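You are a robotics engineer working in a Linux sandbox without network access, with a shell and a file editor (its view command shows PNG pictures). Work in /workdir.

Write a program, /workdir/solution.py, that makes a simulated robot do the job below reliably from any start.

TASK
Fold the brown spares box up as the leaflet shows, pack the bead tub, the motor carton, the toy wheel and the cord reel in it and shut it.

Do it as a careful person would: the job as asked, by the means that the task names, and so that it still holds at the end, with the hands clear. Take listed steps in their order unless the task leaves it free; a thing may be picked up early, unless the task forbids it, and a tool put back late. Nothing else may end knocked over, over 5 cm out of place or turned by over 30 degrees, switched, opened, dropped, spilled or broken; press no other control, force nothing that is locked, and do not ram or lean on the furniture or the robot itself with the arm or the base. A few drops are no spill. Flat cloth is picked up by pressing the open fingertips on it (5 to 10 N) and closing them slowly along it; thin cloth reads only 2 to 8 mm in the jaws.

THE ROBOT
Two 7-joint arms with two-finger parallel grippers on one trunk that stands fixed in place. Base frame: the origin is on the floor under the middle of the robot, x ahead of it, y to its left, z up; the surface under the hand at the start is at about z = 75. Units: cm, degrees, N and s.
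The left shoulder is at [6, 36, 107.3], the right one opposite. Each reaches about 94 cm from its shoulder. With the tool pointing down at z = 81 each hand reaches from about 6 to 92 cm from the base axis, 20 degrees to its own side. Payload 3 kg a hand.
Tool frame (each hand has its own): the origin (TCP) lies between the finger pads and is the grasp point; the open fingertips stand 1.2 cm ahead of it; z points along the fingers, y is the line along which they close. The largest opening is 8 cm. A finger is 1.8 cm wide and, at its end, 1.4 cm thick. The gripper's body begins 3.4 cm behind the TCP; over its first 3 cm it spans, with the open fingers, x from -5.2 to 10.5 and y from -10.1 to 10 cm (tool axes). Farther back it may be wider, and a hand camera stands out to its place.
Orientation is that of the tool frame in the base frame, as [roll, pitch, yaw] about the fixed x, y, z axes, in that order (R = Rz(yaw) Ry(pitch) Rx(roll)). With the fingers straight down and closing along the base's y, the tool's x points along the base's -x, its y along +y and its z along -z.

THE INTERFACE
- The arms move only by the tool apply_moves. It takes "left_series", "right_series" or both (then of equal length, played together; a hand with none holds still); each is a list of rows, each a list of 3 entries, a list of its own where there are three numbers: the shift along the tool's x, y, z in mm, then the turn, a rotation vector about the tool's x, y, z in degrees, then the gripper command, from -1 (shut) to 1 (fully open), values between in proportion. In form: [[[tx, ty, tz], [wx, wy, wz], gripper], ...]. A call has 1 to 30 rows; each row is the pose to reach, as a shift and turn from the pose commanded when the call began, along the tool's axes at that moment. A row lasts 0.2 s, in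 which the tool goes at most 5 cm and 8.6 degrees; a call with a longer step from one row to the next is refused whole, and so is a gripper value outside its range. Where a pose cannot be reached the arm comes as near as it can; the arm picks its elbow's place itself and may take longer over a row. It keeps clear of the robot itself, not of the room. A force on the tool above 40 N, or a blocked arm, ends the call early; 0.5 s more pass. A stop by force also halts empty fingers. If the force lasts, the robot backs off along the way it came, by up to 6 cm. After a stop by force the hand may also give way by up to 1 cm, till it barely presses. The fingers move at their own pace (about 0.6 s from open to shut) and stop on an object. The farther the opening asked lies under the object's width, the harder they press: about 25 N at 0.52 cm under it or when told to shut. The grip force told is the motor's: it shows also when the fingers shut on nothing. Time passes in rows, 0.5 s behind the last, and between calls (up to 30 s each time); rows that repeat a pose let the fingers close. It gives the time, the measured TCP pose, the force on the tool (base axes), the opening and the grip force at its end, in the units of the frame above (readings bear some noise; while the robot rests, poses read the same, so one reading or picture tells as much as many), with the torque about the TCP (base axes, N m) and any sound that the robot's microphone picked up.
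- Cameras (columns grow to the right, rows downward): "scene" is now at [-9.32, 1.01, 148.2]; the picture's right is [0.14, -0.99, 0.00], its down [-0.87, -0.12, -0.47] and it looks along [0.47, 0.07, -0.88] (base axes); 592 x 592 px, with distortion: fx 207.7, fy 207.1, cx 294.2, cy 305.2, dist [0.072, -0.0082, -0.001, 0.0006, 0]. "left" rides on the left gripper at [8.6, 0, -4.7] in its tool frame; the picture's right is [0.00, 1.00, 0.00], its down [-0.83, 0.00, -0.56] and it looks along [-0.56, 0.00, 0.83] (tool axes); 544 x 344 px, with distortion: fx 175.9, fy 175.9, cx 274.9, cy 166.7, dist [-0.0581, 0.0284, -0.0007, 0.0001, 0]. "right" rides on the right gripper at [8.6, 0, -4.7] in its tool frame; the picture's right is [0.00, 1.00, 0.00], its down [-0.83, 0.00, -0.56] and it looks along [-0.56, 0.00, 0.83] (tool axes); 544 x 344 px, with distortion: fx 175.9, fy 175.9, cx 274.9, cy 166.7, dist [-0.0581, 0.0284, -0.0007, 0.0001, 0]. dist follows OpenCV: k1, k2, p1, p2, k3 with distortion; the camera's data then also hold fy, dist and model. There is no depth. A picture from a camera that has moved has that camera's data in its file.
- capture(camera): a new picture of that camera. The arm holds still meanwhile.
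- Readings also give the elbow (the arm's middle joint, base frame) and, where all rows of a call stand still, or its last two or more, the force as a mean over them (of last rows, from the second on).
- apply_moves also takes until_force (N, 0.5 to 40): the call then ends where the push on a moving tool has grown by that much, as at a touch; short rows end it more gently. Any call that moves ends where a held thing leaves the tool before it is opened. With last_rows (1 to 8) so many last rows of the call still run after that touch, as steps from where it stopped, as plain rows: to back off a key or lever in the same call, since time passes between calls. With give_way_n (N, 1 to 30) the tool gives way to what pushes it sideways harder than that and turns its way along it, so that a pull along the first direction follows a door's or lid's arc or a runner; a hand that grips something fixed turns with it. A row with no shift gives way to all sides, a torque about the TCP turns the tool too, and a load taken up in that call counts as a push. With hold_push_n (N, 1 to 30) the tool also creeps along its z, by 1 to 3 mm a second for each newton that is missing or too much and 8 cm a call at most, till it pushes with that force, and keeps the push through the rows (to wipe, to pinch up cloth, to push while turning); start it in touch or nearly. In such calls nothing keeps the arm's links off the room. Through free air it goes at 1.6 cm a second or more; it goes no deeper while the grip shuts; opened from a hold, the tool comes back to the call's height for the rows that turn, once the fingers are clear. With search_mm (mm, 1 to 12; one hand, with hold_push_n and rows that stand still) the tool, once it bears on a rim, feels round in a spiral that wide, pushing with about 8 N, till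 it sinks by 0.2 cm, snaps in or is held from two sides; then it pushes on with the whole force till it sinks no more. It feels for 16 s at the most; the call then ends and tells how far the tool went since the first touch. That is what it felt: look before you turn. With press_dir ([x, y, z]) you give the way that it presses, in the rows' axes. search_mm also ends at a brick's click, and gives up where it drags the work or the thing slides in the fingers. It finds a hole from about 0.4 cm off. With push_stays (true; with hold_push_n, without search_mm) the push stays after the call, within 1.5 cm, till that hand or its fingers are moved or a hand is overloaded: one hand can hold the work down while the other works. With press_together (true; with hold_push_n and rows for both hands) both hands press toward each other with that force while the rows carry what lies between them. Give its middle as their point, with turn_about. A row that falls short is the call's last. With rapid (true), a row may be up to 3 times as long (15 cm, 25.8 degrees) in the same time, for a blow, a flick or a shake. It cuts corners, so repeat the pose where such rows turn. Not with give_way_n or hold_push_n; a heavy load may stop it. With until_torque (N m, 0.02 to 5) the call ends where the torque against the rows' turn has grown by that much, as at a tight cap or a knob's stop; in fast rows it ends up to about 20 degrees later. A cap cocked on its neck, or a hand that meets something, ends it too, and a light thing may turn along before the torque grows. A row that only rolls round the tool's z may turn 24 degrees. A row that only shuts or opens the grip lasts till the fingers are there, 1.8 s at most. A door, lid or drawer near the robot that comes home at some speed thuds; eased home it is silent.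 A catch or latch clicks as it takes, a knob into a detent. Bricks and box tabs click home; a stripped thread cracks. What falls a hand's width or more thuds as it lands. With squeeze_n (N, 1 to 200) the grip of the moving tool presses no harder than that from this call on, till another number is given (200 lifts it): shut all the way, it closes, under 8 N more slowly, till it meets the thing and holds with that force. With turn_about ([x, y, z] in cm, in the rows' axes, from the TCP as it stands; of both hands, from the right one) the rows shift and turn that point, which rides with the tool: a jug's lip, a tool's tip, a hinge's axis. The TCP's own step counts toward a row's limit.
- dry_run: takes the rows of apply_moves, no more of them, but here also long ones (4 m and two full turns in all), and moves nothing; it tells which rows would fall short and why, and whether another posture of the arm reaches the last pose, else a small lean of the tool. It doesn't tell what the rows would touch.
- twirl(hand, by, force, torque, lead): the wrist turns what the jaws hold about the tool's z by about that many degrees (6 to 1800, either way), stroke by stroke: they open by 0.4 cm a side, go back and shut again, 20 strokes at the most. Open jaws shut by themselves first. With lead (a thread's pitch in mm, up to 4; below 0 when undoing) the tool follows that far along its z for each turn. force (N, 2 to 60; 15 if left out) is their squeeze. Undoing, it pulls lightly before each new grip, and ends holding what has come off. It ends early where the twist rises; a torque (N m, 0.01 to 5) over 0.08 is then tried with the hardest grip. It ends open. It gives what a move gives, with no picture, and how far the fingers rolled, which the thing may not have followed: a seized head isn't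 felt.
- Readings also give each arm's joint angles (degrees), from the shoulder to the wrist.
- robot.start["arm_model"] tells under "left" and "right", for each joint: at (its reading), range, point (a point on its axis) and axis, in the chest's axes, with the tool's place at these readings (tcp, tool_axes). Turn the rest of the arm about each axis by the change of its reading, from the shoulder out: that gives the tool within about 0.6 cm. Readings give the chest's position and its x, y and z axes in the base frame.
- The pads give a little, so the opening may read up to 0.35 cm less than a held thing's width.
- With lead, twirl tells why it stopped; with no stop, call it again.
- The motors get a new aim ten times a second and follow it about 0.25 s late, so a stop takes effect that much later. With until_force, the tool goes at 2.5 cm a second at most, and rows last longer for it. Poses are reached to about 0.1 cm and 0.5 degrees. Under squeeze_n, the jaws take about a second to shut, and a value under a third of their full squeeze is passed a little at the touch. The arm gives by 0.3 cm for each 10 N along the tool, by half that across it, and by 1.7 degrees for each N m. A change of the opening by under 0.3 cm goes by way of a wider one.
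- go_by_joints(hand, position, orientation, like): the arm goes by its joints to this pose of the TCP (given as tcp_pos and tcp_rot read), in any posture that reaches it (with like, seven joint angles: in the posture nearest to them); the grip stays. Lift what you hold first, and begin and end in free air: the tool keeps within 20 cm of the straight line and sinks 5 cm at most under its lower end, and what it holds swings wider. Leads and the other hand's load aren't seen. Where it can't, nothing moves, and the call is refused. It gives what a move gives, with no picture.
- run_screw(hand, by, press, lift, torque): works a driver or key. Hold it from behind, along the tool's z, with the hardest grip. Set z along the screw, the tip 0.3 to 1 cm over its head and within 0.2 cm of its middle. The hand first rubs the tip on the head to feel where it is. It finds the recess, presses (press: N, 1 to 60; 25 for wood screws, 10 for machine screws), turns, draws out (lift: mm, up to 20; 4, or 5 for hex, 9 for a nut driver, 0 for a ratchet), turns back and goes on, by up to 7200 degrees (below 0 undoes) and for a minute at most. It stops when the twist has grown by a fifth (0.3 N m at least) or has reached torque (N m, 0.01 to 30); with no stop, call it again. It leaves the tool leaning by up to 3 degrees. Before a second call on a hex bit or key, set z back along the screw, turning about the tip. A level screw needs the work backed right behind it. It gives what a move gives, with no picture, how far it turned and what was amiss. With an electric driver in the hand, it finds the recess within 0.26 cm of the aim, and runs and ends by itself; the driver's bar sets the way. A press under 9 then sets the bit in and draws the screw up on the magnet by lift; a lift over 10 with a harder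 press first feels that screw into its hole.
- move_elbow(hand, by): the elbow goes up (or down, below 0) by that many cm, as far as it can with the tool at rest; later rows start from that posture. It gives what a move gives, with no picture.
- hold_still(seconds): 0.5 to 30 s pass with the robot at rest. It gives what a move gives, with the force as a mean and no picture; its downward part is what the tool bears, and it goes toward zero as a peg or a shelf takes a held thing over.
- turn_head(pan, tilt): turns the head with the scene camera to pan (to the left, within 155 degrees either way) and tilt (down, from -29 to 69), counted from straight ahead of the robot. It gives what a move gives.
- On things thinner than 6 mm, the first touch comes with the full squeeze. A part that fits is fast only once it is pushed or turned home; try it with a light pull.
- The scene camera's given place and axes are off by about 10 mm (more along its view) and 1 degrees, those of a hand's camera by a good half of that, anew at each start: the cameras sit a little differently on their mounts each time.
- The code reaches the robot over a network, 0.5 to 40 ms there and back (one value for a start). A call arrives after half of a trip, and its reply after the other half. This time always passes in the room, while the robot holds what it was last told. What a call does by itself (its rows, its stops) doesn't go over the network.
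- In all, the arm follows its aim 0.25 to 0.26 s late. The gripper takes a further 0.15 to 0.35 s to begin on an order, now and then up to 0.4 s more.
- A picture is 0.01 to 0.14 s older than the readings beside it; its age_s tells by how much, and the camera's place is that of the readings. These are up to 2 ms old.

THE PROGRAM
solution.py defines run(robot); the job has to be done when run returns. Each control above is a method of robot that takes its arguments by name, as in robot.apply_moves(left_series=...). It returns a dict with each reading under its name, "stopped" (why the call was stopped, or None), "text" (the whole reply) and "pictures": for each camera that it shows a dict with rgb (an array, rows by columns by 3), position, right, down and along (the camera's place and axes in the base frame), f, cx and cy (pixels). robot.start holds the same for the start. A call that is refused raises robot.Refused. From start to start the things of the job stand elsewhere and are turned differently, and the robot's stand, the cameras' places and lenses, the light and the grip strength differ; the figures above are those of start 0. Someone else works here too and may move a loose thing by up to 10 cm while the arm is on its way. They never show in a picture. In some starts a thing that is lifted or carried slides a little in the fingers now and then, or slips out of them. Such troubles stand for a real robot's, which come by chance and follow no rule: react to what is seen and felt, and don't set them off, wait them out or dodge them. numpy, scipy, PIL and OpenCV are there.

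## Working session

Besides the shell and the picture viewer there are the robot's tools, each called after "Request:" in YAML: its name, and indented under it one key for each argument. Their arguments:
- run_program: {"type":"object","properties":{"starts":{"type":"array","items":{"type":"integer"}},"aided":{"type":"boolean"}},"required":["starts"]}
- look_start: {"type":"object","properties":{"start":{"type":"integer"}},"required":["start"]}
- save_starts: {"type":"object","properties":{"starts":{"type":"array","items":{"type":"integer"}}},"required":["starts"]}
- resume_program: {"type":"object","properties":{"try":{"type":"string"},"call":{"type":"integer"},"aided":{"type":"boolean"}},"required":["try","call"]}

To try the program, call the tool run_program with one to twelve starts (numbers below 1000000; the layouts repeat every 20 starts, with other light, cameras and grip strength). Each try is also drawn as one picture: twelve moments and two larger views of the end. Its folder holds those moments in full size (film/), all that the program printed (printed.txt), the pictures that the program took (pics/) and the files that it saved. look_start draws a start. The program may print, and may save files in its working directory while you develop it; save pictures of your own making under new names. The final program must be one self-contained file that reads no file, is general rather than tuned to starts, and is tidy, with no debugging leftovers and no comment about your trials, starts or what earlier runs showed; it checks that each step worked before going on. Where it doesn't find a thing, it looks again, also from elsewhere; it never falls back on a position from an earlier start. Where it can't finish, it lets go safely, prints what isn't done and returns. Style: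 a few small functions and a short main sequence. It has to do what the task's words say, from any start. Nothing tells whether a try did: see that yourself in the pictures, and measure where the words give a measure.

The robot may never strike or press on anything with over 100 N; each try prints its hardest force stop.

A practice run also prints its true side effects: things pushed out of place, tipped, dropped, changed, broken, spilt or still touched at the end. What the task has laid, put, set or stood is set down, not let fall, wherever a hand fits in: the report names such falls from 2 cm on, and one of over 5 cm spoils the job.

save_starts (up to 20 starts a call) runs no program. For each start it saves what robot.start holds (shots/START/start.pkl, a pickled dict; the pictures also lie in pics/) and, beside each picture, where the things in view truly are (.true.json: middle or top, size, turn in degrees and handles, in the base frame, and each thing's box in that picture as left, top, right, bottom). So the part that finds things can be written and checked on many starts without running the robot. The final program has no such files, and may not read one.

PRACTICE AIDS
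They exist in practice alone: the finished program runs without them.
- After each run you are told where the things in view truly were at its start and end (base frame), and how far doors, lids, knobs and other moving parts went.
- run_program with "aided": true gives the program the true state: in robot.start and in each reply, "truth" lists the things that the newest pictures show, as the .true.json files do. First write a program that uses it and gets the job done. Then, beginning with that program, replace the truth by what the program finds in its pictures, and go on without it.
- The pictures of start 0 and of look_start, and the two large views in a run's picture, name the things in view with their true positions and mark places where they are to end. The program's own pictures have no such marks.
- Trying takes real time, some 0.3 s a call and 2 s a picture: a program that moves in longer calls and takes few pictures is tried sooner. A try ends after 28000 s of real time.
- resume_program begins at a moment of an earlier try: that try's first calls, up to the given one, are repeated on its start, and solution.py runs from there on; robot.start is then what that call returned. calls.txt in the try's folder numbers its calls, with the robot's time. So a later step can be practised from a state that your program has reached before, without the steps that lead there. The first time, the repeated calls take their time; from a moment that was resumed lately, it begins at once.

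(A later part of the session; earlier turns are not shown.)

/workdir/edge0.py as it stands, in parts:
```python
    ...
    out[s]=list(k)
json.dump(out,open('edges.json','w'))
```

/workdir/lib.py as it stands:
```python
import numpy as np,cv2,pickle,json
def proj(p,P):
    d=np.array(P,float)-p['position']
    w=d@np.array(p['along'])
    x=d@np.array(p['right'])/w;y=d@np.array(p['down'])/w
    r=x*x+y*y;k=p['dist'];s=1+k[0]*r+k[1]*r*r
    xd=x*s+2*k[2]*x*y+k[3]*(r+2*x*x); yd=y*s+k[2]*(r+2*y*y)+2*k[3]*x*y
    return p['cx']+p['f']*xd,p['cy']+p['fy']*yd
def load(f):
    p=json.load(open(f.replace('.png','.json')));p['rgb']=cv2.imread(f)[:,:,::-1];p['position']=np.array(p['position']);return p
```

View /workdir/v/a.png

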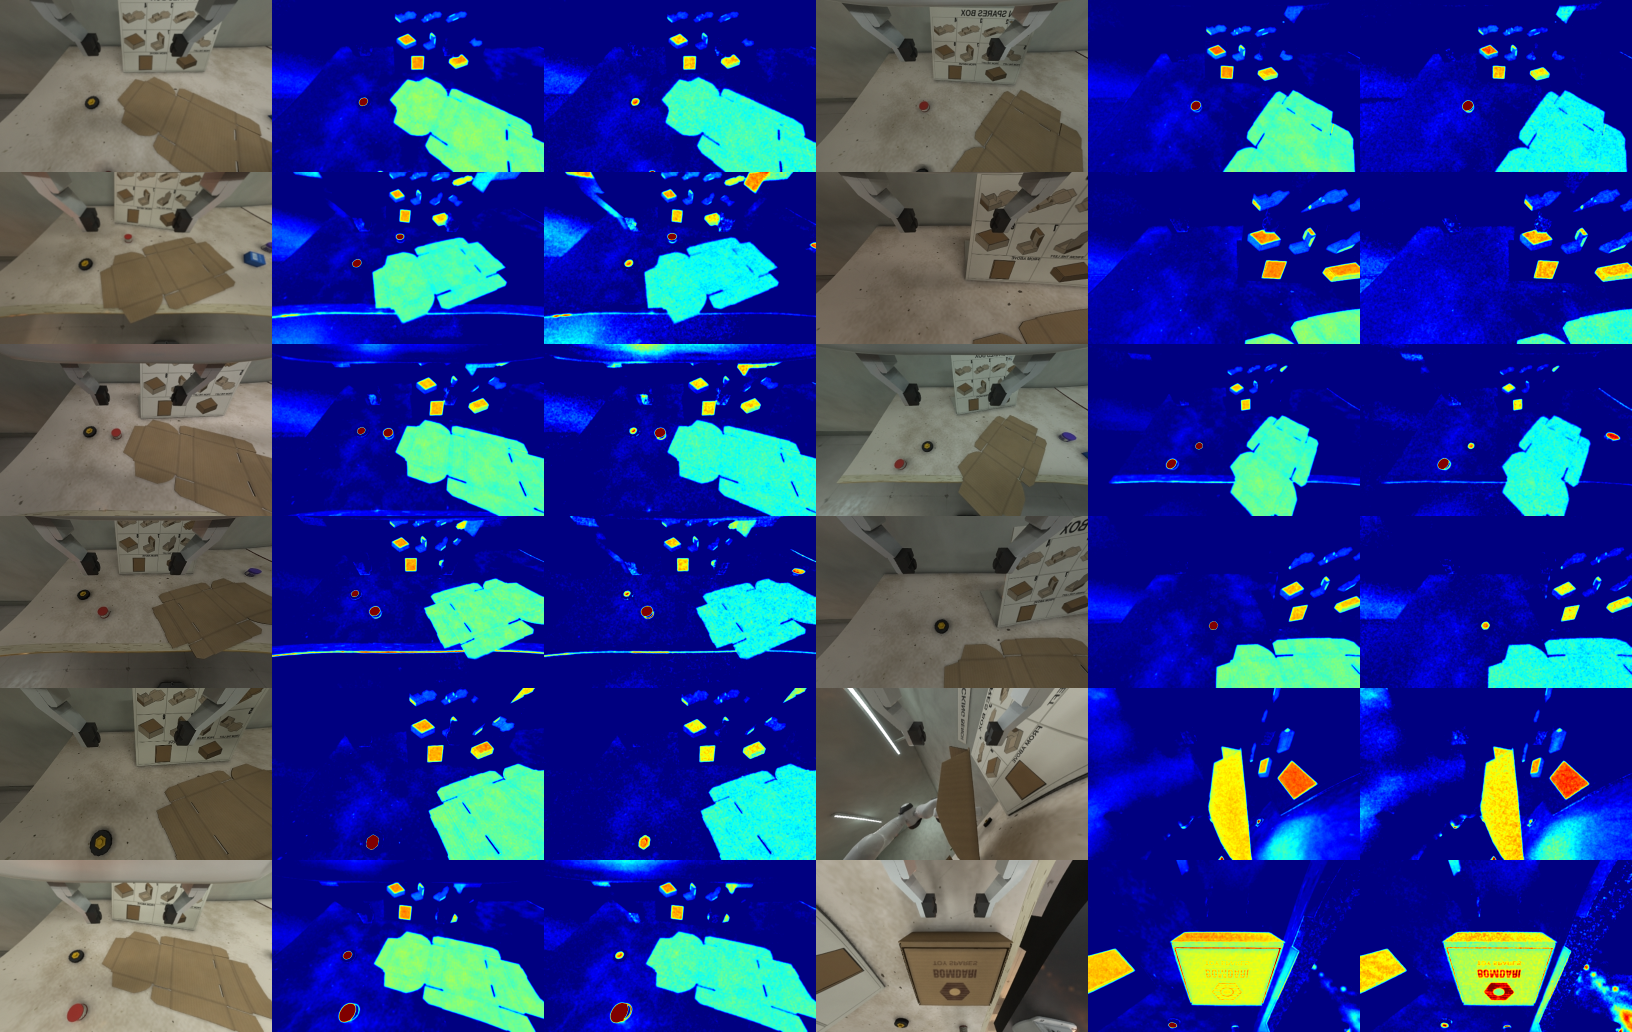

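```bash
cd /workdir; mkdir -p src; cat > src/a_head.py <<'E'
"""Fold the spares box as its leaflet shows, pack the four things in it and shut it.

Box frame: origin on the bench under the middle of the floor, v toward the lid, u across
(toward the robot while the lid points sideways). Units are cm and degrees.
"""
import cv2
import numpy as np
from scipy.optimize import least_squares
from scipy.spatial.transform import Rotation

U, V, UP = np.eye(3)
HANDS = {'left': 1, 'right': -1}
BENCH = 75.0
CARD = 0.3


class Stuck(Exception):
    """A step did not work."""


def vec(*values):
    return np.array(values if len(values) > 1 else values[0], float)


def sin(degrees):
    return np.sin(np.radians(degrees))


def cos(degrees):
    return np.cos(np.radians(degrees))


def rot(axis, degrees):
    cross = np.cross(np.eye(3), axis)
    return np.eye(3) + sin(degrees) * cross + (1 - cos(degrees)) * cross @ cross


def frame(z, x):
    """Tool axes with the fingers along z and the camera toward x."""
    return np.column_stack([x, np.cross(z, x), z])


def span(first, last, step=6):
    return np.linspace(first, last, int(abs(last - first) / step) + 2)


def expect(condition, trouble):
    if not condition:
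        raise Stuck(trouble)


# ---------------------------------------------------------------- the box

def both_halves(*corners):
    return [(-u, v) for u, v in corners[::-1]] + list(corners)


def die_cut():
    """name: (parent, point on the crease, direction away from it, outline), in the flat."""
    panels = {
        'floor': (None, None, None, both_halves((8.65, -8.15), (8.65, 8.17))),
        'front': ('floor', (0, -8.15), -V, both_halves((8.5, -8.15), (8.5, -13.45))),
        'top': ('front', (0, -13.45), -V, both_halves((8.35, -13.45), (8.35, -14.12))),
        'inner': ('top', (0, -14.12), -V, both_halves((8.35, -14.12), (8.05, -19.25))),
        'back': ('floor', (0, 8.17), V, both_halves((8.5, 8.17), (8.5, 13.47))),
        'lid': ('back', (0, 13.47), V, both_halves((8.2, 13.47), (8.2, 28.7))),
        'flap': ('lid', (0, 28.7), V, both_halves((7.7, 28.7), (6.5, 33.1)))}
    for s in (1, -1):
        side = [(8.65, -7.82), (13.95, -7.82), (13.95, 7.82), (8.65, 7.82)]
        ear = [(8.8, 7.82), (13.75, 7.82), (13.75, 11.9), (12.8, 13.7), (8.8, 13.7)]
        wing = [(8.2, 13.9), (9.9, 14.9), (11.3, 16.5), (12.5, 18.9), (12.5, 26.3), (8.2, 28)]
        panels['side', s] = ('floor', (8.65 * s, 0), s * U, [(u * s, v) for u, v in side])
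        panels['wing', s] = ('lid', (8.2 * s, 0), s * U, [(u * s, v) for u, v in wing])
        for e in (1, -1):
            panels['ear', s, e] = (('side', s), (0, 7.82 * e), e * V,
                                   [(u * s, v * e) for u, v in ear])
    return panels


PANELS = die_cut()


class Box:
    """Place and crease angles of the box; side is 1 with the lid to the robot's right."""

    def __init__(self, x, y, yaw, side, folds=None):
        self.x, self.y, self.yaw, self.side = x, y, yaw, side
        self.folds = {name: 0.0 for name in PANELS} | (folds or {})
        self.origin = vec(x, y, BENCH)
        self.axes = rot(UP, yaw) @ np.diag([-1.0, -side, 1.0])
        self.front_hand, self.lid_hand = list(HANDS)[::side]

    def at(self, x, y, yaw):
        return Box(x, y, yaw, self.side, self.folds)

    def folded(self, folds):
        return Box(self.x, self.y, self.yaw, self.side, self.folds | folds)

    def point(self, *uvz):
        return self.origin + vec(*uvz) @ self.axes.T

    def local(self, point):
        return (point - self.origin) @ self.axes

    def tool(self, point, z, x, opening=None):
        """Waypoint for a hand from its place and axes in the box frame."""
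        return self.point(point), frame(self.axes @ z, self.axes @ x), opening

    def panel_frames(self):
        """For each panel the turn and shift that take flat points to the base frame."""
        frames = {}
        for name, (parent, crease, away, _) in PANELS.items():
            if parent is None:
                frames[name] = self.axes, self.origin
                continue
            axes, shift = frames[parent]
            pivot, turn = vec(*crease, CARD / 2), rot(np.cross(away, UP), self.folds[name])
            frames[name] = axes @ turn, shift + axes @ (pivot - turn @ pivot)
        return frames

    def place(self, flat_points):
        """Base-frame positions of {panel: points in the flat}, in one array."""
        frames = self.panel_frames()
        return np.vstack([points @ frames[name][0].T + frames[name][1]
                          for name, points in flat_points.items()])

E
cat > src/b_vision.py <<'E'

# ---------------------------------------------------------------- seeing

class View:
    """A hand camera's picture, with its colours relative to the bench."""

    def __init__(self, picture, hand, bench_tint=None):
        self.hand, self.picture = hand, picture
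        self.rgb = picture['rgb'].astype(np.float32)
        self.mount = np.zeros(6)
        logs = np.log(cv2.GaussianBlur(self.rgb, (0, 0), 0.8) + 4)
        tint = logs[..., :1] - logs[..., 1:]
        if bench_tint is None:
            grid = np.mgrid[48:72:1, 0:45:1, 0:1].reshape(3, -1).T * (1, HANDS[hand], 1)
            pixels = self.project(grid + BENCH * UP)
            light = sample(logs, pixels).sum(-1)
            bench_tint = np.median(sample(tint, pixels)[light > np.percentile(light, 70)], axis=0)
        self.bench_tint = bench_tint
        self.red_green, self.red_blue = np.moveaxis(tint - bench_tint, -1, 0)
        self.brown = (np.clip((self.red_blue - 0.1) / 0.12, 0, 1) * (self.red_blue < 0.7)
                      * np.clip((self.red_green - 0.02) / 0.04, 0, 1))

    def project(self, points, mount=None):
        """Pixels of base-frame points; mount is the camera's shift and turn on its bracket."""
        p, mount = self.picture, self.mount if mount is None else mount
        local = (points - p['position']) @ vec(p['right'], p['down'], p['along']).T - mount[:3]
        local = local @ Rotation.from_rotvec(mount[3:], degrees=True).as_matrix()
        x, y = np.moveaxis(np.clip(local[..., :2] / np.maximum(local[..., 2:], 1), -2, 2), -1, 0)
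        k1, k2, p1, p2, k3 = p['dist']
        r = x * x + y * y
        gain = 1 + r * (k1 + r * (k2 + r * k3))
        return np.stack([p['cx'] + p['f'] * (x * gain + 2 * p1 * x * y + p2 * (r + 2 * x * x)),
                         p['cy'] + p['fy'] * (y * gain + p1 * (r + 2 * y * y) + 2 * p2 * x * y)], -1)

    def shows(self, pixels, margin=0):
        size = vec(self.brown.shape[::-1])
        return np.all((pixels > margin) & (pixels < size - 1 - margin), axis=-1)


def sample(image, pixels):
    rows = pixels.astype(np.float32).reshape(len(pixels), -1, 2)
    values = cv2.remap(image, rows, None, cv2.INTER_LINEAR)
    return values.reshape(pixels.shape[:-1] + image.shape[2:])


def rim_points(outline, step=0.8):
    """Points along a panel's edges on both faces, each followed by one a little farther on."""
    corners = np.column_stack([outline, np.zeros(len(outline))])
    pairs = []
    for a, b in zip(corners, np.roll(corners, -1, axis=0)):
        count = int(np.linalg.norm(b - a) / step) + 1
        pairs += [[a + (b - a) * (i + k) / count + z * UP for k in (0.5, 0.6)]
                  for z in (0, CARD) for i in range(count)]
    return np.reshape(pairs, (-1, 3))


def face_points(outline, step=1.5):
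    grid = np.mgrid[-13.5:14:step, -19:34:step].reshape(2, -1).T
    inside = [cv2.pointPolygonTest(np.float32(outline), tuple(p), False) > 0 for p in grid]
    return np.column_stack([grid, np.full(len(grid), CARD / 2)])[inside]


RIMS = {name: rim_points(panel[3]) for name, panel in PANELS.items()}
FACES = {name: face_points(panel[3]) for name, panel in PANELS.items()}


def silhouette(view, box, zoom=3):
    """Mask of the modelled box in a view, enlarged by zoom."""
    mask = np.zeros(np.multiply(view.brown.shape, zoom), np.uint8)
    for name, (axes, shift) in box.panel_frames().items():
        corners = np.pad(PANELS[name][3], ((0, 0), (0, 1)))
        points = np.vstack([corners, corners + CARD * UP, RIMS[name]]) @ axes.T + shift
        hull = cv2.convexHull(np.round(view.project(points) * zoom).astype(np.int32))
        cv2.fillConvexPoly(mask, hull, 1)
    return mask


def contour(view, box):
    """Indices, pixels and outward normals of the rim points that lie on the silhouette."""
    pixels, onward = view.project(box.place(RIMS)).reshape(-1, 2, 2).transpose(1, 0, 2)
    along = onward - pixels
    normals = along[:, ::-1] * (1, -1) / (np.linalg.norm(along, axis=1, keepdims=True) + 1e-9)
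    mask = silhouette(view, box).astype(np.float32)
    covered = lambda *steps: np.mean([sample(mask, 3 * (pixels + k * normals)) for k in steps], 0)
    normals[covered(1, 3) > covered(-1, -3)] *= -1
    free = (covered(0.6, 2, 4) < 0.1) & (covered(-1, -3) > 0.9) & view.shows(pixels, 6)
    return np.flatnonzero(free), pixels[free], normals[free]


def card_edges(view, box, reach):
    """Where the card really ends near the modelled contour: indices, pixels, normals, share."""
    index, pixels, normals = contour(view, box)
    if not len(index):
        return index, pixels, normals
    ray = lambda start, steps: start[:, None] + normals[:, None] * steps[:, None]
    steps = np.arange(-reach - 3.0, reach + 4)
    brown = sample(view.brown, ray(pixels, steps))
    drop = cv2.filter2D(brown, -1, np.float32([[1, 1, 1, 0, -1, -1, -1]]) / 3)[:, 3:-3]
    best = np.argmax(drop - 0.01 * abs(steps[3:-3]), axis=1)
    pixels = pixels + normals * steps[3 + best, None]
    colours = sample(view.rgb, ray(pixels, np.arange(-3, 3.1, 0.5)))
    inside, outside = colours[:, :2].mean(1, keepdims=True), colours[:, -2:].mean(1, keepdims=True)
    contrast = np.sum((inside - outside) ** 2, -1) + 1
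    card = np.clip(np.sum((colours - outside) * (inside - outside), -1) / contrast, 0, 1)
    pixels = pixels + normals * (card.sum(1, keepdims=True) / 2 - 3.25)
    good = (drop.max(1) > 0.5) & view.shows(pixels, 4) & (outside.sum((1, 2)) > inside.sum((1, 2)))
    return index[good], pixels[good], normals[good]


def search(views, box, reach, step, turns):
    """The place near the box's supposed one at which it covers most brown."""
    shifts = np.mgrid[-reach:reach + 0.1:step, -reach:reach + 0.1:step, 0:1].reshape(3, -1).T
    scores = []
    for turn in turns:
        points = box.at(box.x, box.y, box.yaw + turn).place(FACES)[::3] + shifts[:, None]
        brown = np.max([sample(view.brown, view.project(points)) for view in views], axis=0)
        scores.append(brown.mean(1) - 0.004 * np.linalg.norm(shifts, axis=1) / step)
    turn, shift = np.unravel_index(np.argmax(scores), np.shape(scores))
    return box.at(*(box.origin + shifts[shift])[:2], box.yaw + turns[turn])


def fit(views, box, loose=None, calibrate=False):
    """Fit the box's place, its loose creases {name: doubt} and, if asked, the camera mounts.

    Returns the box and the share of its contour that agrees with the pictures.
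    """
    loose = loose or {}
    start = vec([box.x, box.y, box.yaw] + [box.folds[name] for name in loose] + [0] * 12 * calibrate)
    doubt = vec([3, 3, 10] + list(loose.values()) + [0.5] * 12 * calibrate)

    def unpack(values):
        mounts = dict(zip(HANDS, values[-12:].reshape(2, 6))) if calibrate else {}
        return box.at(*values[:3]).folded(dict(zip(loose, values[3:]))), mounts

    def misfit(values):
        trial, mounts = unpack(values)
        rims = trial.place(RIMS)[::2]
        return np.concatenate([
            np.sum((view.project(rims[index], mounts.get(view.hand)) - pixels) * normals, 1)
            for view, (index, pixels, normals) in zip(views, edges)])

    values = start
    for reach in (14, 10, 6, 4, 3):
        edges = [card_edges(view, unpack(values)[0], reach) for view in views]
        soften = lambda e: np.sign(e) * np.sqrt(np.log1p((e * 4 / reach) ** 2)) * reach / 4
        values = least_squares(lambda v: np.append(soften(misfit(v)), (v - start) / doubt),
                               values, x_scale=doubt, max_nfev=6).x
        for view in views:
            view.mount = unpack(values)[1].get(view.hand, view.mount)
    found = unpack(values)[0]
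    expected = sum(len(contour(view, found)[0]) for view in views)
    return found, np.sum(abs(misfit(values)) < 1.5) / max(expected, 50)


def find_blank(views):
    """The flat blank, anywhere on the bench before the robot."""
    rough = search(views, Box(56, 0, 0, 1), 27, 3, np.arange(-90, 270, 10))
    box = search(views, rough, 3, 1, np.arange(-8, 9, 4))
    side = 1 if box.yaw < 90 else -1
    return Box(box.x, box.y, box.yaw - 90 * (1 - side), side)

E
cat > t1.py <<'E'
exec(open('src/a_head.py').read()+open('src/b_vision.py').read())
import glob,time,json,sys
from lib import load
np.set_printoptions(precision=2,suppress=True,linewidth=200)
truth={29:(54.7,-4.1,-19),38:(62.2,15.9,132),37:(45.9,17.2,169),31:(55.9,-7.4,-18),24:(57.9,-7.1,162),33:(64.6,3.9,-164)}
res={}
for s,T in truth.items():
    fs=sorted(glob.glob(f'runs/058_start{s}/pics/*.png'))[3:]; tint={}; views=[]
    for f in fs:
        h='left' if 'left' in f.split('/')[-1] else 'right'; v=View(load(f),h,tint.get(h)); tint[h]=v.bench_tint; views.append(v)
    t=time.time(); b=find_blank(views[:2]); t1=time.time()
    b2,sh=fit(views,b,calibrate=True)
    print(s,vec(b.x,b.y,b.yaw),b.side,'err',vec(b2.x-T[0],b2.y-T[1],(b2.yaw-T[2]+90)%180-90),round(sh,2),views[0].mount,views[1].mount,round(t1-t,1),round(time.time()-t1,1))
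    for v in views[2:]:
        i,px,n=card_edges(v,b2,3); P=b2.place(RIMS); m=v.project(P[::2][i]); e=np.sum((px-m)*n,1)
        d=np.linalg.norm(P[::2][i]-v.picture['position'],axis=1)
        flat=np.vstack(list(RIMS.values())); al=flat[1::2]-flat[::2]
        for k,ee,dd in zip(i,e,d):
            if dd<38: res.setdefault((round(abs(al[k][0]),3),round(abs(al[k][1]),3),round(abs(flat[2*k][0])/3) if abs(al[k][0])<.01 else -1,round(flat[2*k][1]/30)),[]).append((ee*dd/176,abs(flat[2*k][0]),flat[2*k][1]))
for k,v in res.items():
    if len(v)>10: print(np.mean(v,0)[1:],len(v),round(np.median(np.array(v)[:,0]),2),round(np.std(np.array(v)[:,0]),2))
E
python t1.py
```

```text
29 [ 54.  -4. -20.] -1 err [-0.11 -0.01  0.21] 0.88 [ 0.4   0.08  0.17 -0.04 -0.12 -0.07] [ 0.11  1.19 -0.5  -0.09 -0.35  0.27] 0.3 0.9
38 [ 62.  15. -50.] 1 err [ 0.01 -0.16  0.1 ] 0.77 [-0.41  0.57  0.36  0.65  0.09  0.41] [ 0.53 -0.    0.17 -0.14  0.66  0.14] 0.2 0.8
37 [ 46.  18. -10.] 1 err [ 0.03 -0.04 -0.01] 0.89 [-0.13 -0.27 -1.    1.03  0.11 -0.08] [ 0.39 -0.31  1.27  0.07  0.14  0.29] 0.2 0.8
31 [ 56.  -6. -20.] -1 err [-0.14 -0.04 -0.32] 0.95 [-0.35 -0.15 -0.37  0.11 -0.75  0.14] [ 0.13  0.52  0.68  0.37 -0.22 -0.56] 0.2 0.8
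24 [ 58.  -7. -20.] 1 err [-0.03 -0.14  0.15] 0.91 [-0.27  0.11 -0.3   0.75  0.25  0.01] [ 0.15  0.16  0.19 -0.15 -0.62 -0.68] 0.2 0.9
33 [64.  4. 14.] 1 err [-0.04 -0.06 -0.49] 0.96 [-0.47  0.01  0.19 -0.41  0.59 -0.32] [-0.5   0.4   0.74  0.26  0.34 -0.26] 0.3 0.9
[ 8.2  28.32] 22 0.05 0.06
[ 7.81 28.7 ] 24 0.13 0.04
[ 7.1  30.89] 128 0.0 0.07
[ 3.16 33.1 ] 175 0.04 0.04
[13.95  0.57] 432 -0.02 0.08
[ 9.23 14.5 ] 35 -0.02 0.12
[10.61 15.72] 70 0.04 0.07
[11.88 17.66] 98 0.03 0.06
[12.5  22.52] 224 0.12 0.04
[10.22 27.2 ] 140 0.03 0.06
[13.75  1.22] 280 -0.02 0.09
[13.27  0.32] 133 -0.03 0.07
[10.84 -2.56] 241 0.16 0.09
[  8.18 -17.01] 123 0.02 0.08
[  8.33 -14.49] 22 0.0 0.07
[  3.96 -19.25] 311 0.05 0.2
```

```bash
cd /workdir; sed -i 's/(12.5, 18.9), (12.5, 26.3)/(12.6, 18.9), (12.6, 26.3)/; s/(12.8, 13.7), (8.8, 13.7)/(12.8, 13.8), (8.8, 13.8)/; s/(6.5, 33.1)/(6.5, 33.15)/; s/28\.7)/28.78)/g' src/a_head.py; cat > t2.py <<'E'
exec(open('src/a_head.py').read()+open('src/b_vision.py').read())
import glob,time,json,sys
from lib import load
np.set_printoptions(precision=2,suppress=True,linewidth=200)
rows=[]
E0=json.load(open('edges.json'))
for s in (29,38,37,31,24,33):
    fs=sorted(glob.glob(f'runs/058_start{s}/pics/*.png'))[3:]; tint={}; views=[]
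    for f in fs:
        h='left' if 'left' in f.split('/')[-1] else 'right'; v=View(load(f),h,tint.get(h)); tint[h]=v.bench_tint; views.append(v)
    b2,sh=fit(views,find_blank(views[:2]),calibrate=True)
    e=E0[str(s%20)][1]; ims=[]
    G=np.stack(np.meshgrid(np.arange(e-4,e+6,.1),np.arange(-50,50,.25),[75.],indexing='ij'),-1)[:,:,0]
    for v in (views[0],views[1],views[4],views[5]):
        px=v.project(G); im=sample(v.rgb,px)[...,::-1]; y=sample(v.red_blue-2.5*v.red_green,px)
        ims.append(np.vstack([im,np.repeat(np.clip(y*600,0,255)[...,None],3,-1)]))
    rows.append(np.hstack(ims))
cv2.imwrite('v/a.png',np.vstack(rows))
E
python t2.py
```

```text
[ WARN:0@7.587] global loadsave.cpp:1063 imwrite_ Unsupported depth image for selected encoder is fallbacked to CV_8U.
```

View /workdir/v/a.png

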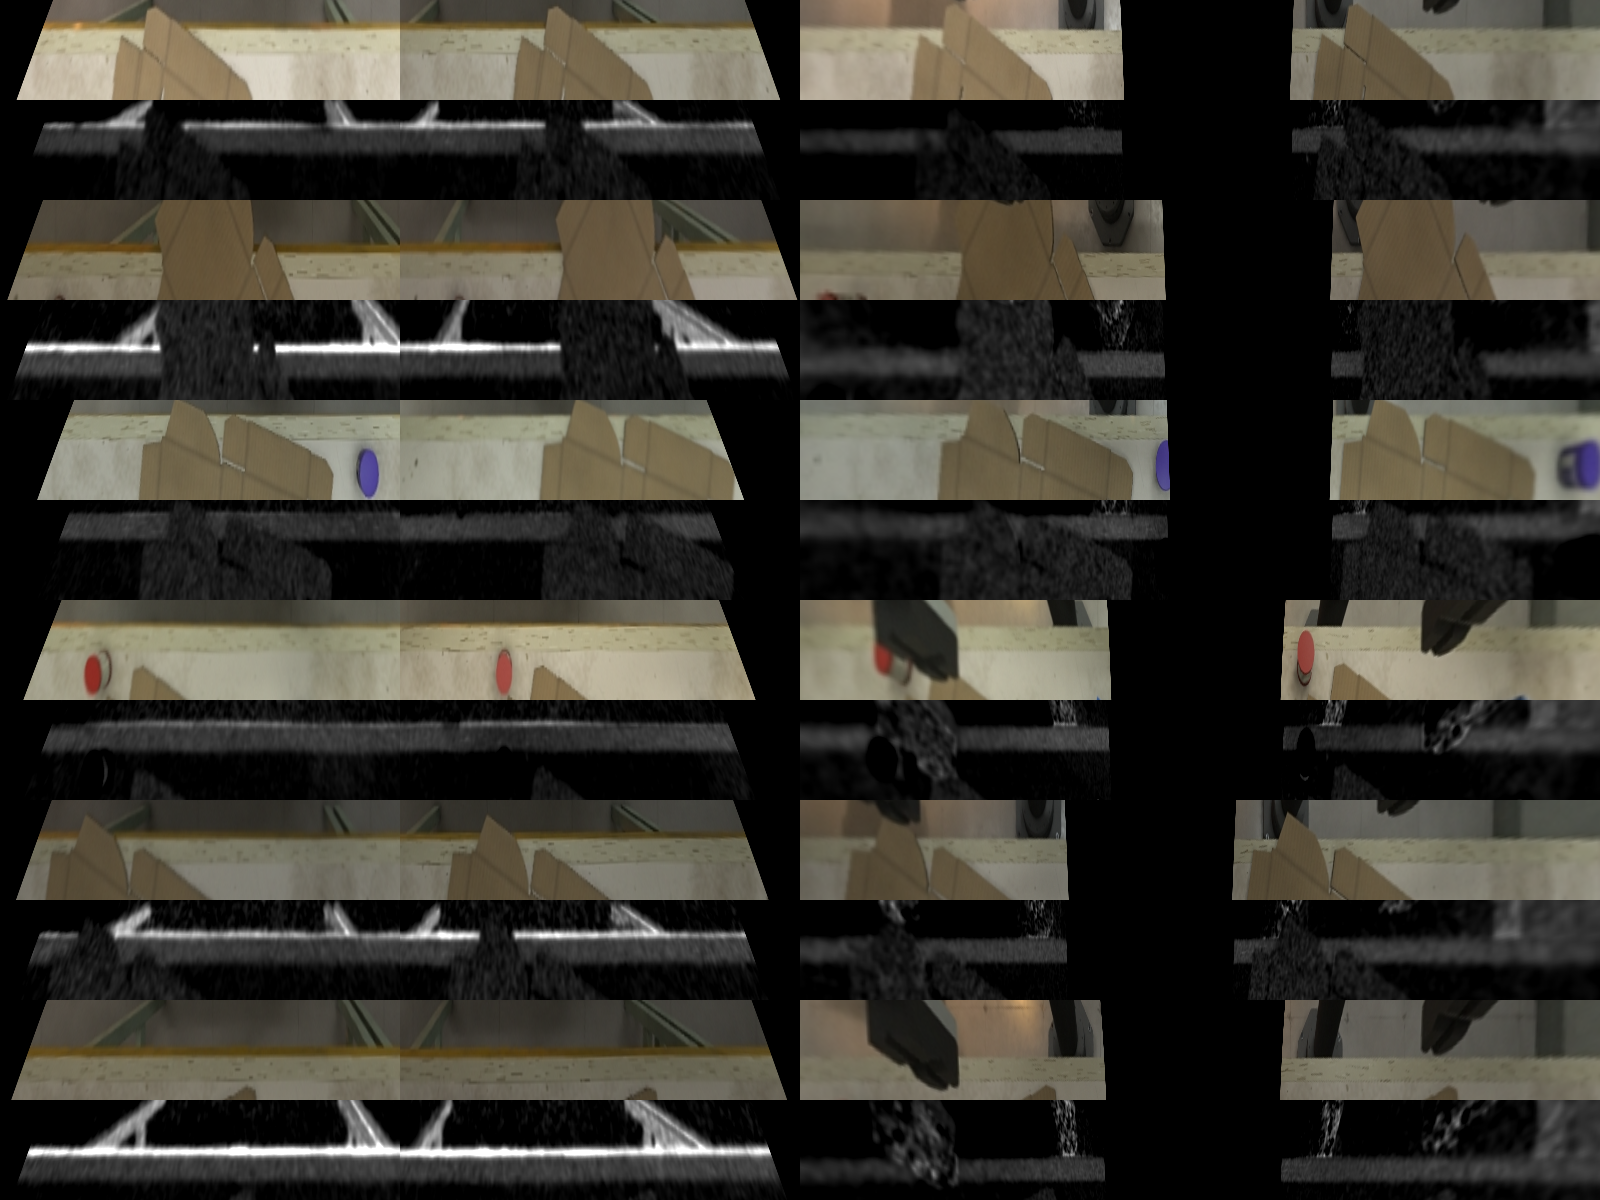

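```bash
cd /workdir; python - <<'E'
import pickle
s=pickle.load(open('shots/0/start.pkl','rb'))
for h in ('left','right'):
    m=s['arm_model'][h]; print(h, m.keys() if hasattr(m,'keys') else '')
    for j in m['joints']: print(j)
print(s['text'][:300])
E
grep -n "" runs/037_start19/printed.txt | cut -c1-230 | head -30; ls runs | sed -n 20,45p | tr '\n' ' '
```

```text
left dict_keys(['at', 'range', 'point', 'axis', 'slides', 'tcp', 'tool_axes'])
1:4 T ready F[-10.7 -0.  1.6][ 6. -5. 19.] L[14.7 2. -0.8][0. 0. 0.] box[36.0,4.8,75.1],-179,0 23.9
2:7 T58 F[-10.8 -0.  1.7][ 4. -3. 18.] L[ 8.5 2. 15.2][ 3. 0. -0.] BW=14 LS=41 RS=6 box[38.3,4.8,81.0],-179,42 28.6
3:10 T done F[-10.8 -0.  5. ][-1. -0. 0.] L[14.7 2. -0.8][ 0. 0. -0.] LS=13 RS=1 box[36.0,4.8,75.1],-179,0 33.9
4:12 hold F[-6.3 -0.1 1.6][ 6. -5. 20.] L[14.7 2. -0.8][-0. -0. -0.] LS=13 RS=1 box[36.1,4.8,75.1],-179,0 36.4
5:13 n90 F[-6.7 -0.  1.6][-6. -1. 16.] L[10.5 2.  4.7][ 4. 1. -1.] LS=13 RS=79 box[36.5,4.8,75.2],-179,0 40.4
6:14 n120 F[-6.7 -0.  1.6][-6. -2. 16.] L[8.3 2. 4.5][4. 0. 2.] LS=13 RS=111 box[36.5,4.8,75.1],-179,0 43.3
7:16 near F[-6.8 -0.  1.6][-9. -2. 17.] L[5.3 2. 3.8][9. 1. 2.] LS=13 RBE=-26 RFE=-26 RS=146 box[36.6,4.7,75.1],-179,0 63.6
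8:19 near done F[-6. -0.2 6.9][-0. -1. 0.] L[11.9 1.9 4.4][ 0. -0. 0.] LS=13 RBE=-12 RFE=-12 RS=87 box[36.3,4.7,75.1],-179,0 68.0
9:21 far ready F[-15.7 -0.1  1.4][ 1. -1. -0.] L[10.3 3.  1.5][0. 1. 1.] LS=13 RBE=-12 RFE=-12 RS=87 box[36.3,4.7,75.1],-179,0 76.8 [20.1, 35.8, 12.4, 117.9, -3.7, 35.5, 34.9] [108.7, 30.1, -43.6, 150.6, -36.8, -1.2, 106.5]
10:24 far F[-6.3 0.  3.8][-3. -1. 7.] L[10.4 3.  1.6][ 4. -1. 1.] LBE=-12 LFE=-11 LS=142 RBE=-6 RFE=-12 RS=93 box[35.9,4.8,75.1],-179,0 99.8
11:29 far done F[-12.3 -4.  16.8][ 0. -1. -0.] L[ 7.3 5.9 11.7][ 1. -1. 0.] LBE=-1 LFE=-1 LS=84 RBE=-9 RFE=-12 RS=87 box[43.2,4.7,75.1],-179,0 107.9
12:36 ear F[ 6.5 -3.8 4.4][-3. -5. 5.] L[-0. 20.  1.5][ 2. 1. 11.] LBE=-1 LW=1 RFE=150 RS=89 box[43.1,4.7,75.1],-179,0 126.5
13:45 ear F[-6.5 -3.8 4.3][ 2. -2. 1.] L[-0.1 20.  1.5][-1. 1. 11.] LBE=-1 LFE=150 LS=88 LW=1 RFE=88 box[43.1,4.8,75.1],-179,0 149.0
14:55 ear F[ -0.2 -17.  1.5][-1. 0. 10.] L[-6.5 3.7 4.3][4. 3. 4.] LBE=151 LFE=88 LS=88 LW=1 RBE=-9 RFE=88 RS=87 box[43.2,4.7,75.1],-179,0 172.2
15:64 ear F[ 0. -16.9  1.5][ 2. 2. 10.] L[6.6 3.7 4.3][-3. 1. -1.] LBE=88 LFE=88 LS=85 RBE=150 RFE=88 RS=89 box[42.8,5.0,75.2],-177,0 193.7
16:69 ears F[ 0.2 -17.1  9.7][-0. 0. 0.] L[4.2 8. 9.9][ 1. -0. 0.] LBE=88 LFE=88 LS=85 RBE=86 RFE=88 RS=88 box[42.7,5.0,75.2],-177,0 199.5
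17:74 lifted F[ 1.1 -23.1  1.8][ 1. 0. -1.] L[8.8 2. 8.9][ 0. -0. -1.] LBE=88 LFE=88 LS=85 RBE=86 RFE=88 RS=73 box[42.2,5.1,78.8],-177,17 208.4 [-3.6, 17.9, 7.2, 153.0, 84.0, 35.6, 15.2] [80.9, 15.0, -24.9, 141.6, 14.8, 25.3, -49.
18:75 under F[ 1.1 -19.6  1.8][ 0. -0. -0.] L[8.8 2. 8.9][ 1. 0. -0.] LBE=88 LFE=88 LS=85 RBE=86 RFE=88 RS=73 box[42.2,5.1,78.8],-177,17 209.6
19:76 down F[ 1.1 -19.3  3.2][-0. -0. -1.] L[8.7 2. 2.7][1. 0. 6.] FW=14 IW=6 LBE=88 LFE=88 LS=85 RBE=86 RFE=88 RS=91 WT=7 box[42.7,5.1,75.2],-177,1 211.6
20:78 up F[ 1.1 -9.7 10.3][-0. -1. -1.] L[8.7 2. 2.7][1. 1. 5.] FW=85 IW=6 LBE=88 LFE=89 LS=85 RBE=86 RFE=89 RS=90 WT=7 box[42.7,5.0,75.2],-177,0 214.7 [7.8, 4.1, 18.4, 153.8, 87.2, 31.1, 38.1] [76.0, 25.2, -18.0, 139.2, 25.0, 18.
21:84 front creased F[ 1. -22.5 10.9][1. 0. 1.] L[ 8.9 2.1 10. ][-0. 1. 0.] FW=40 IW=1 LBE=88 LFE=88 LS=84 RBE=86 RFE=88 RS=88 WT=1 box[42.6,5.0,75.1],-177,0 222.7
22:88 entered F[ 0.1 -12.  8.4][-0. -1. 0.] L[ 0.1 21.5 1.7][ 3. -0. 15.] FW=55 IW=2 LFE=88 LW=1 RFE=88 WT=2 box[42.6,5.0,75.2],-177,0 229.9
23:90 pinched F[ 0.1 -12.1  8.4][-0. -2. -0.] L[ 0.1 21.5 1.7][ 3. 0. 15.] FW=63 LFE=88 LW=1 RBE=86 RFE=88 WT=1 box[42.6,5.0,75.2],-177,1 231.1
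24:92 creased F[ 0. -10.9  6.1][ 2. -1. 2.] L[ 0.1 21.5 1.7][ 2. -1. 14.] FW=37 IW=81 LFE=88 LW=1 RFE=88 WT=12 box[42.7,5.1,75.1],-177,0 234.8 [47.9, 22.4, -7.9, 133.1, -31.0, 59.1, 67.1] [52.2, 23.4, -19.8, 144.1, 75.8, 21.2, -13
25:  off by left 0.48 3.5 [24.1, -1.6, 2.4, 157.2, 8.0, 22.8, 22.4] 
26:every row is in reach
27:aborted
021_start19 022_start19 023_start19 024_start19 025_start19 026_start19 027_start19 028_start19 029_start19 030_start19 031_start19 032_start19 033_start19 034_start19 035_start19 036_start19 037_start19 038_start19 039_start19 040_start19 041_start19 042_start19 043_start19 044_start19 045_start19 046_start19 Traceback (most recent call last):
  File "<stdin>", line 5, in <module>
KeyError: 'joints'
```

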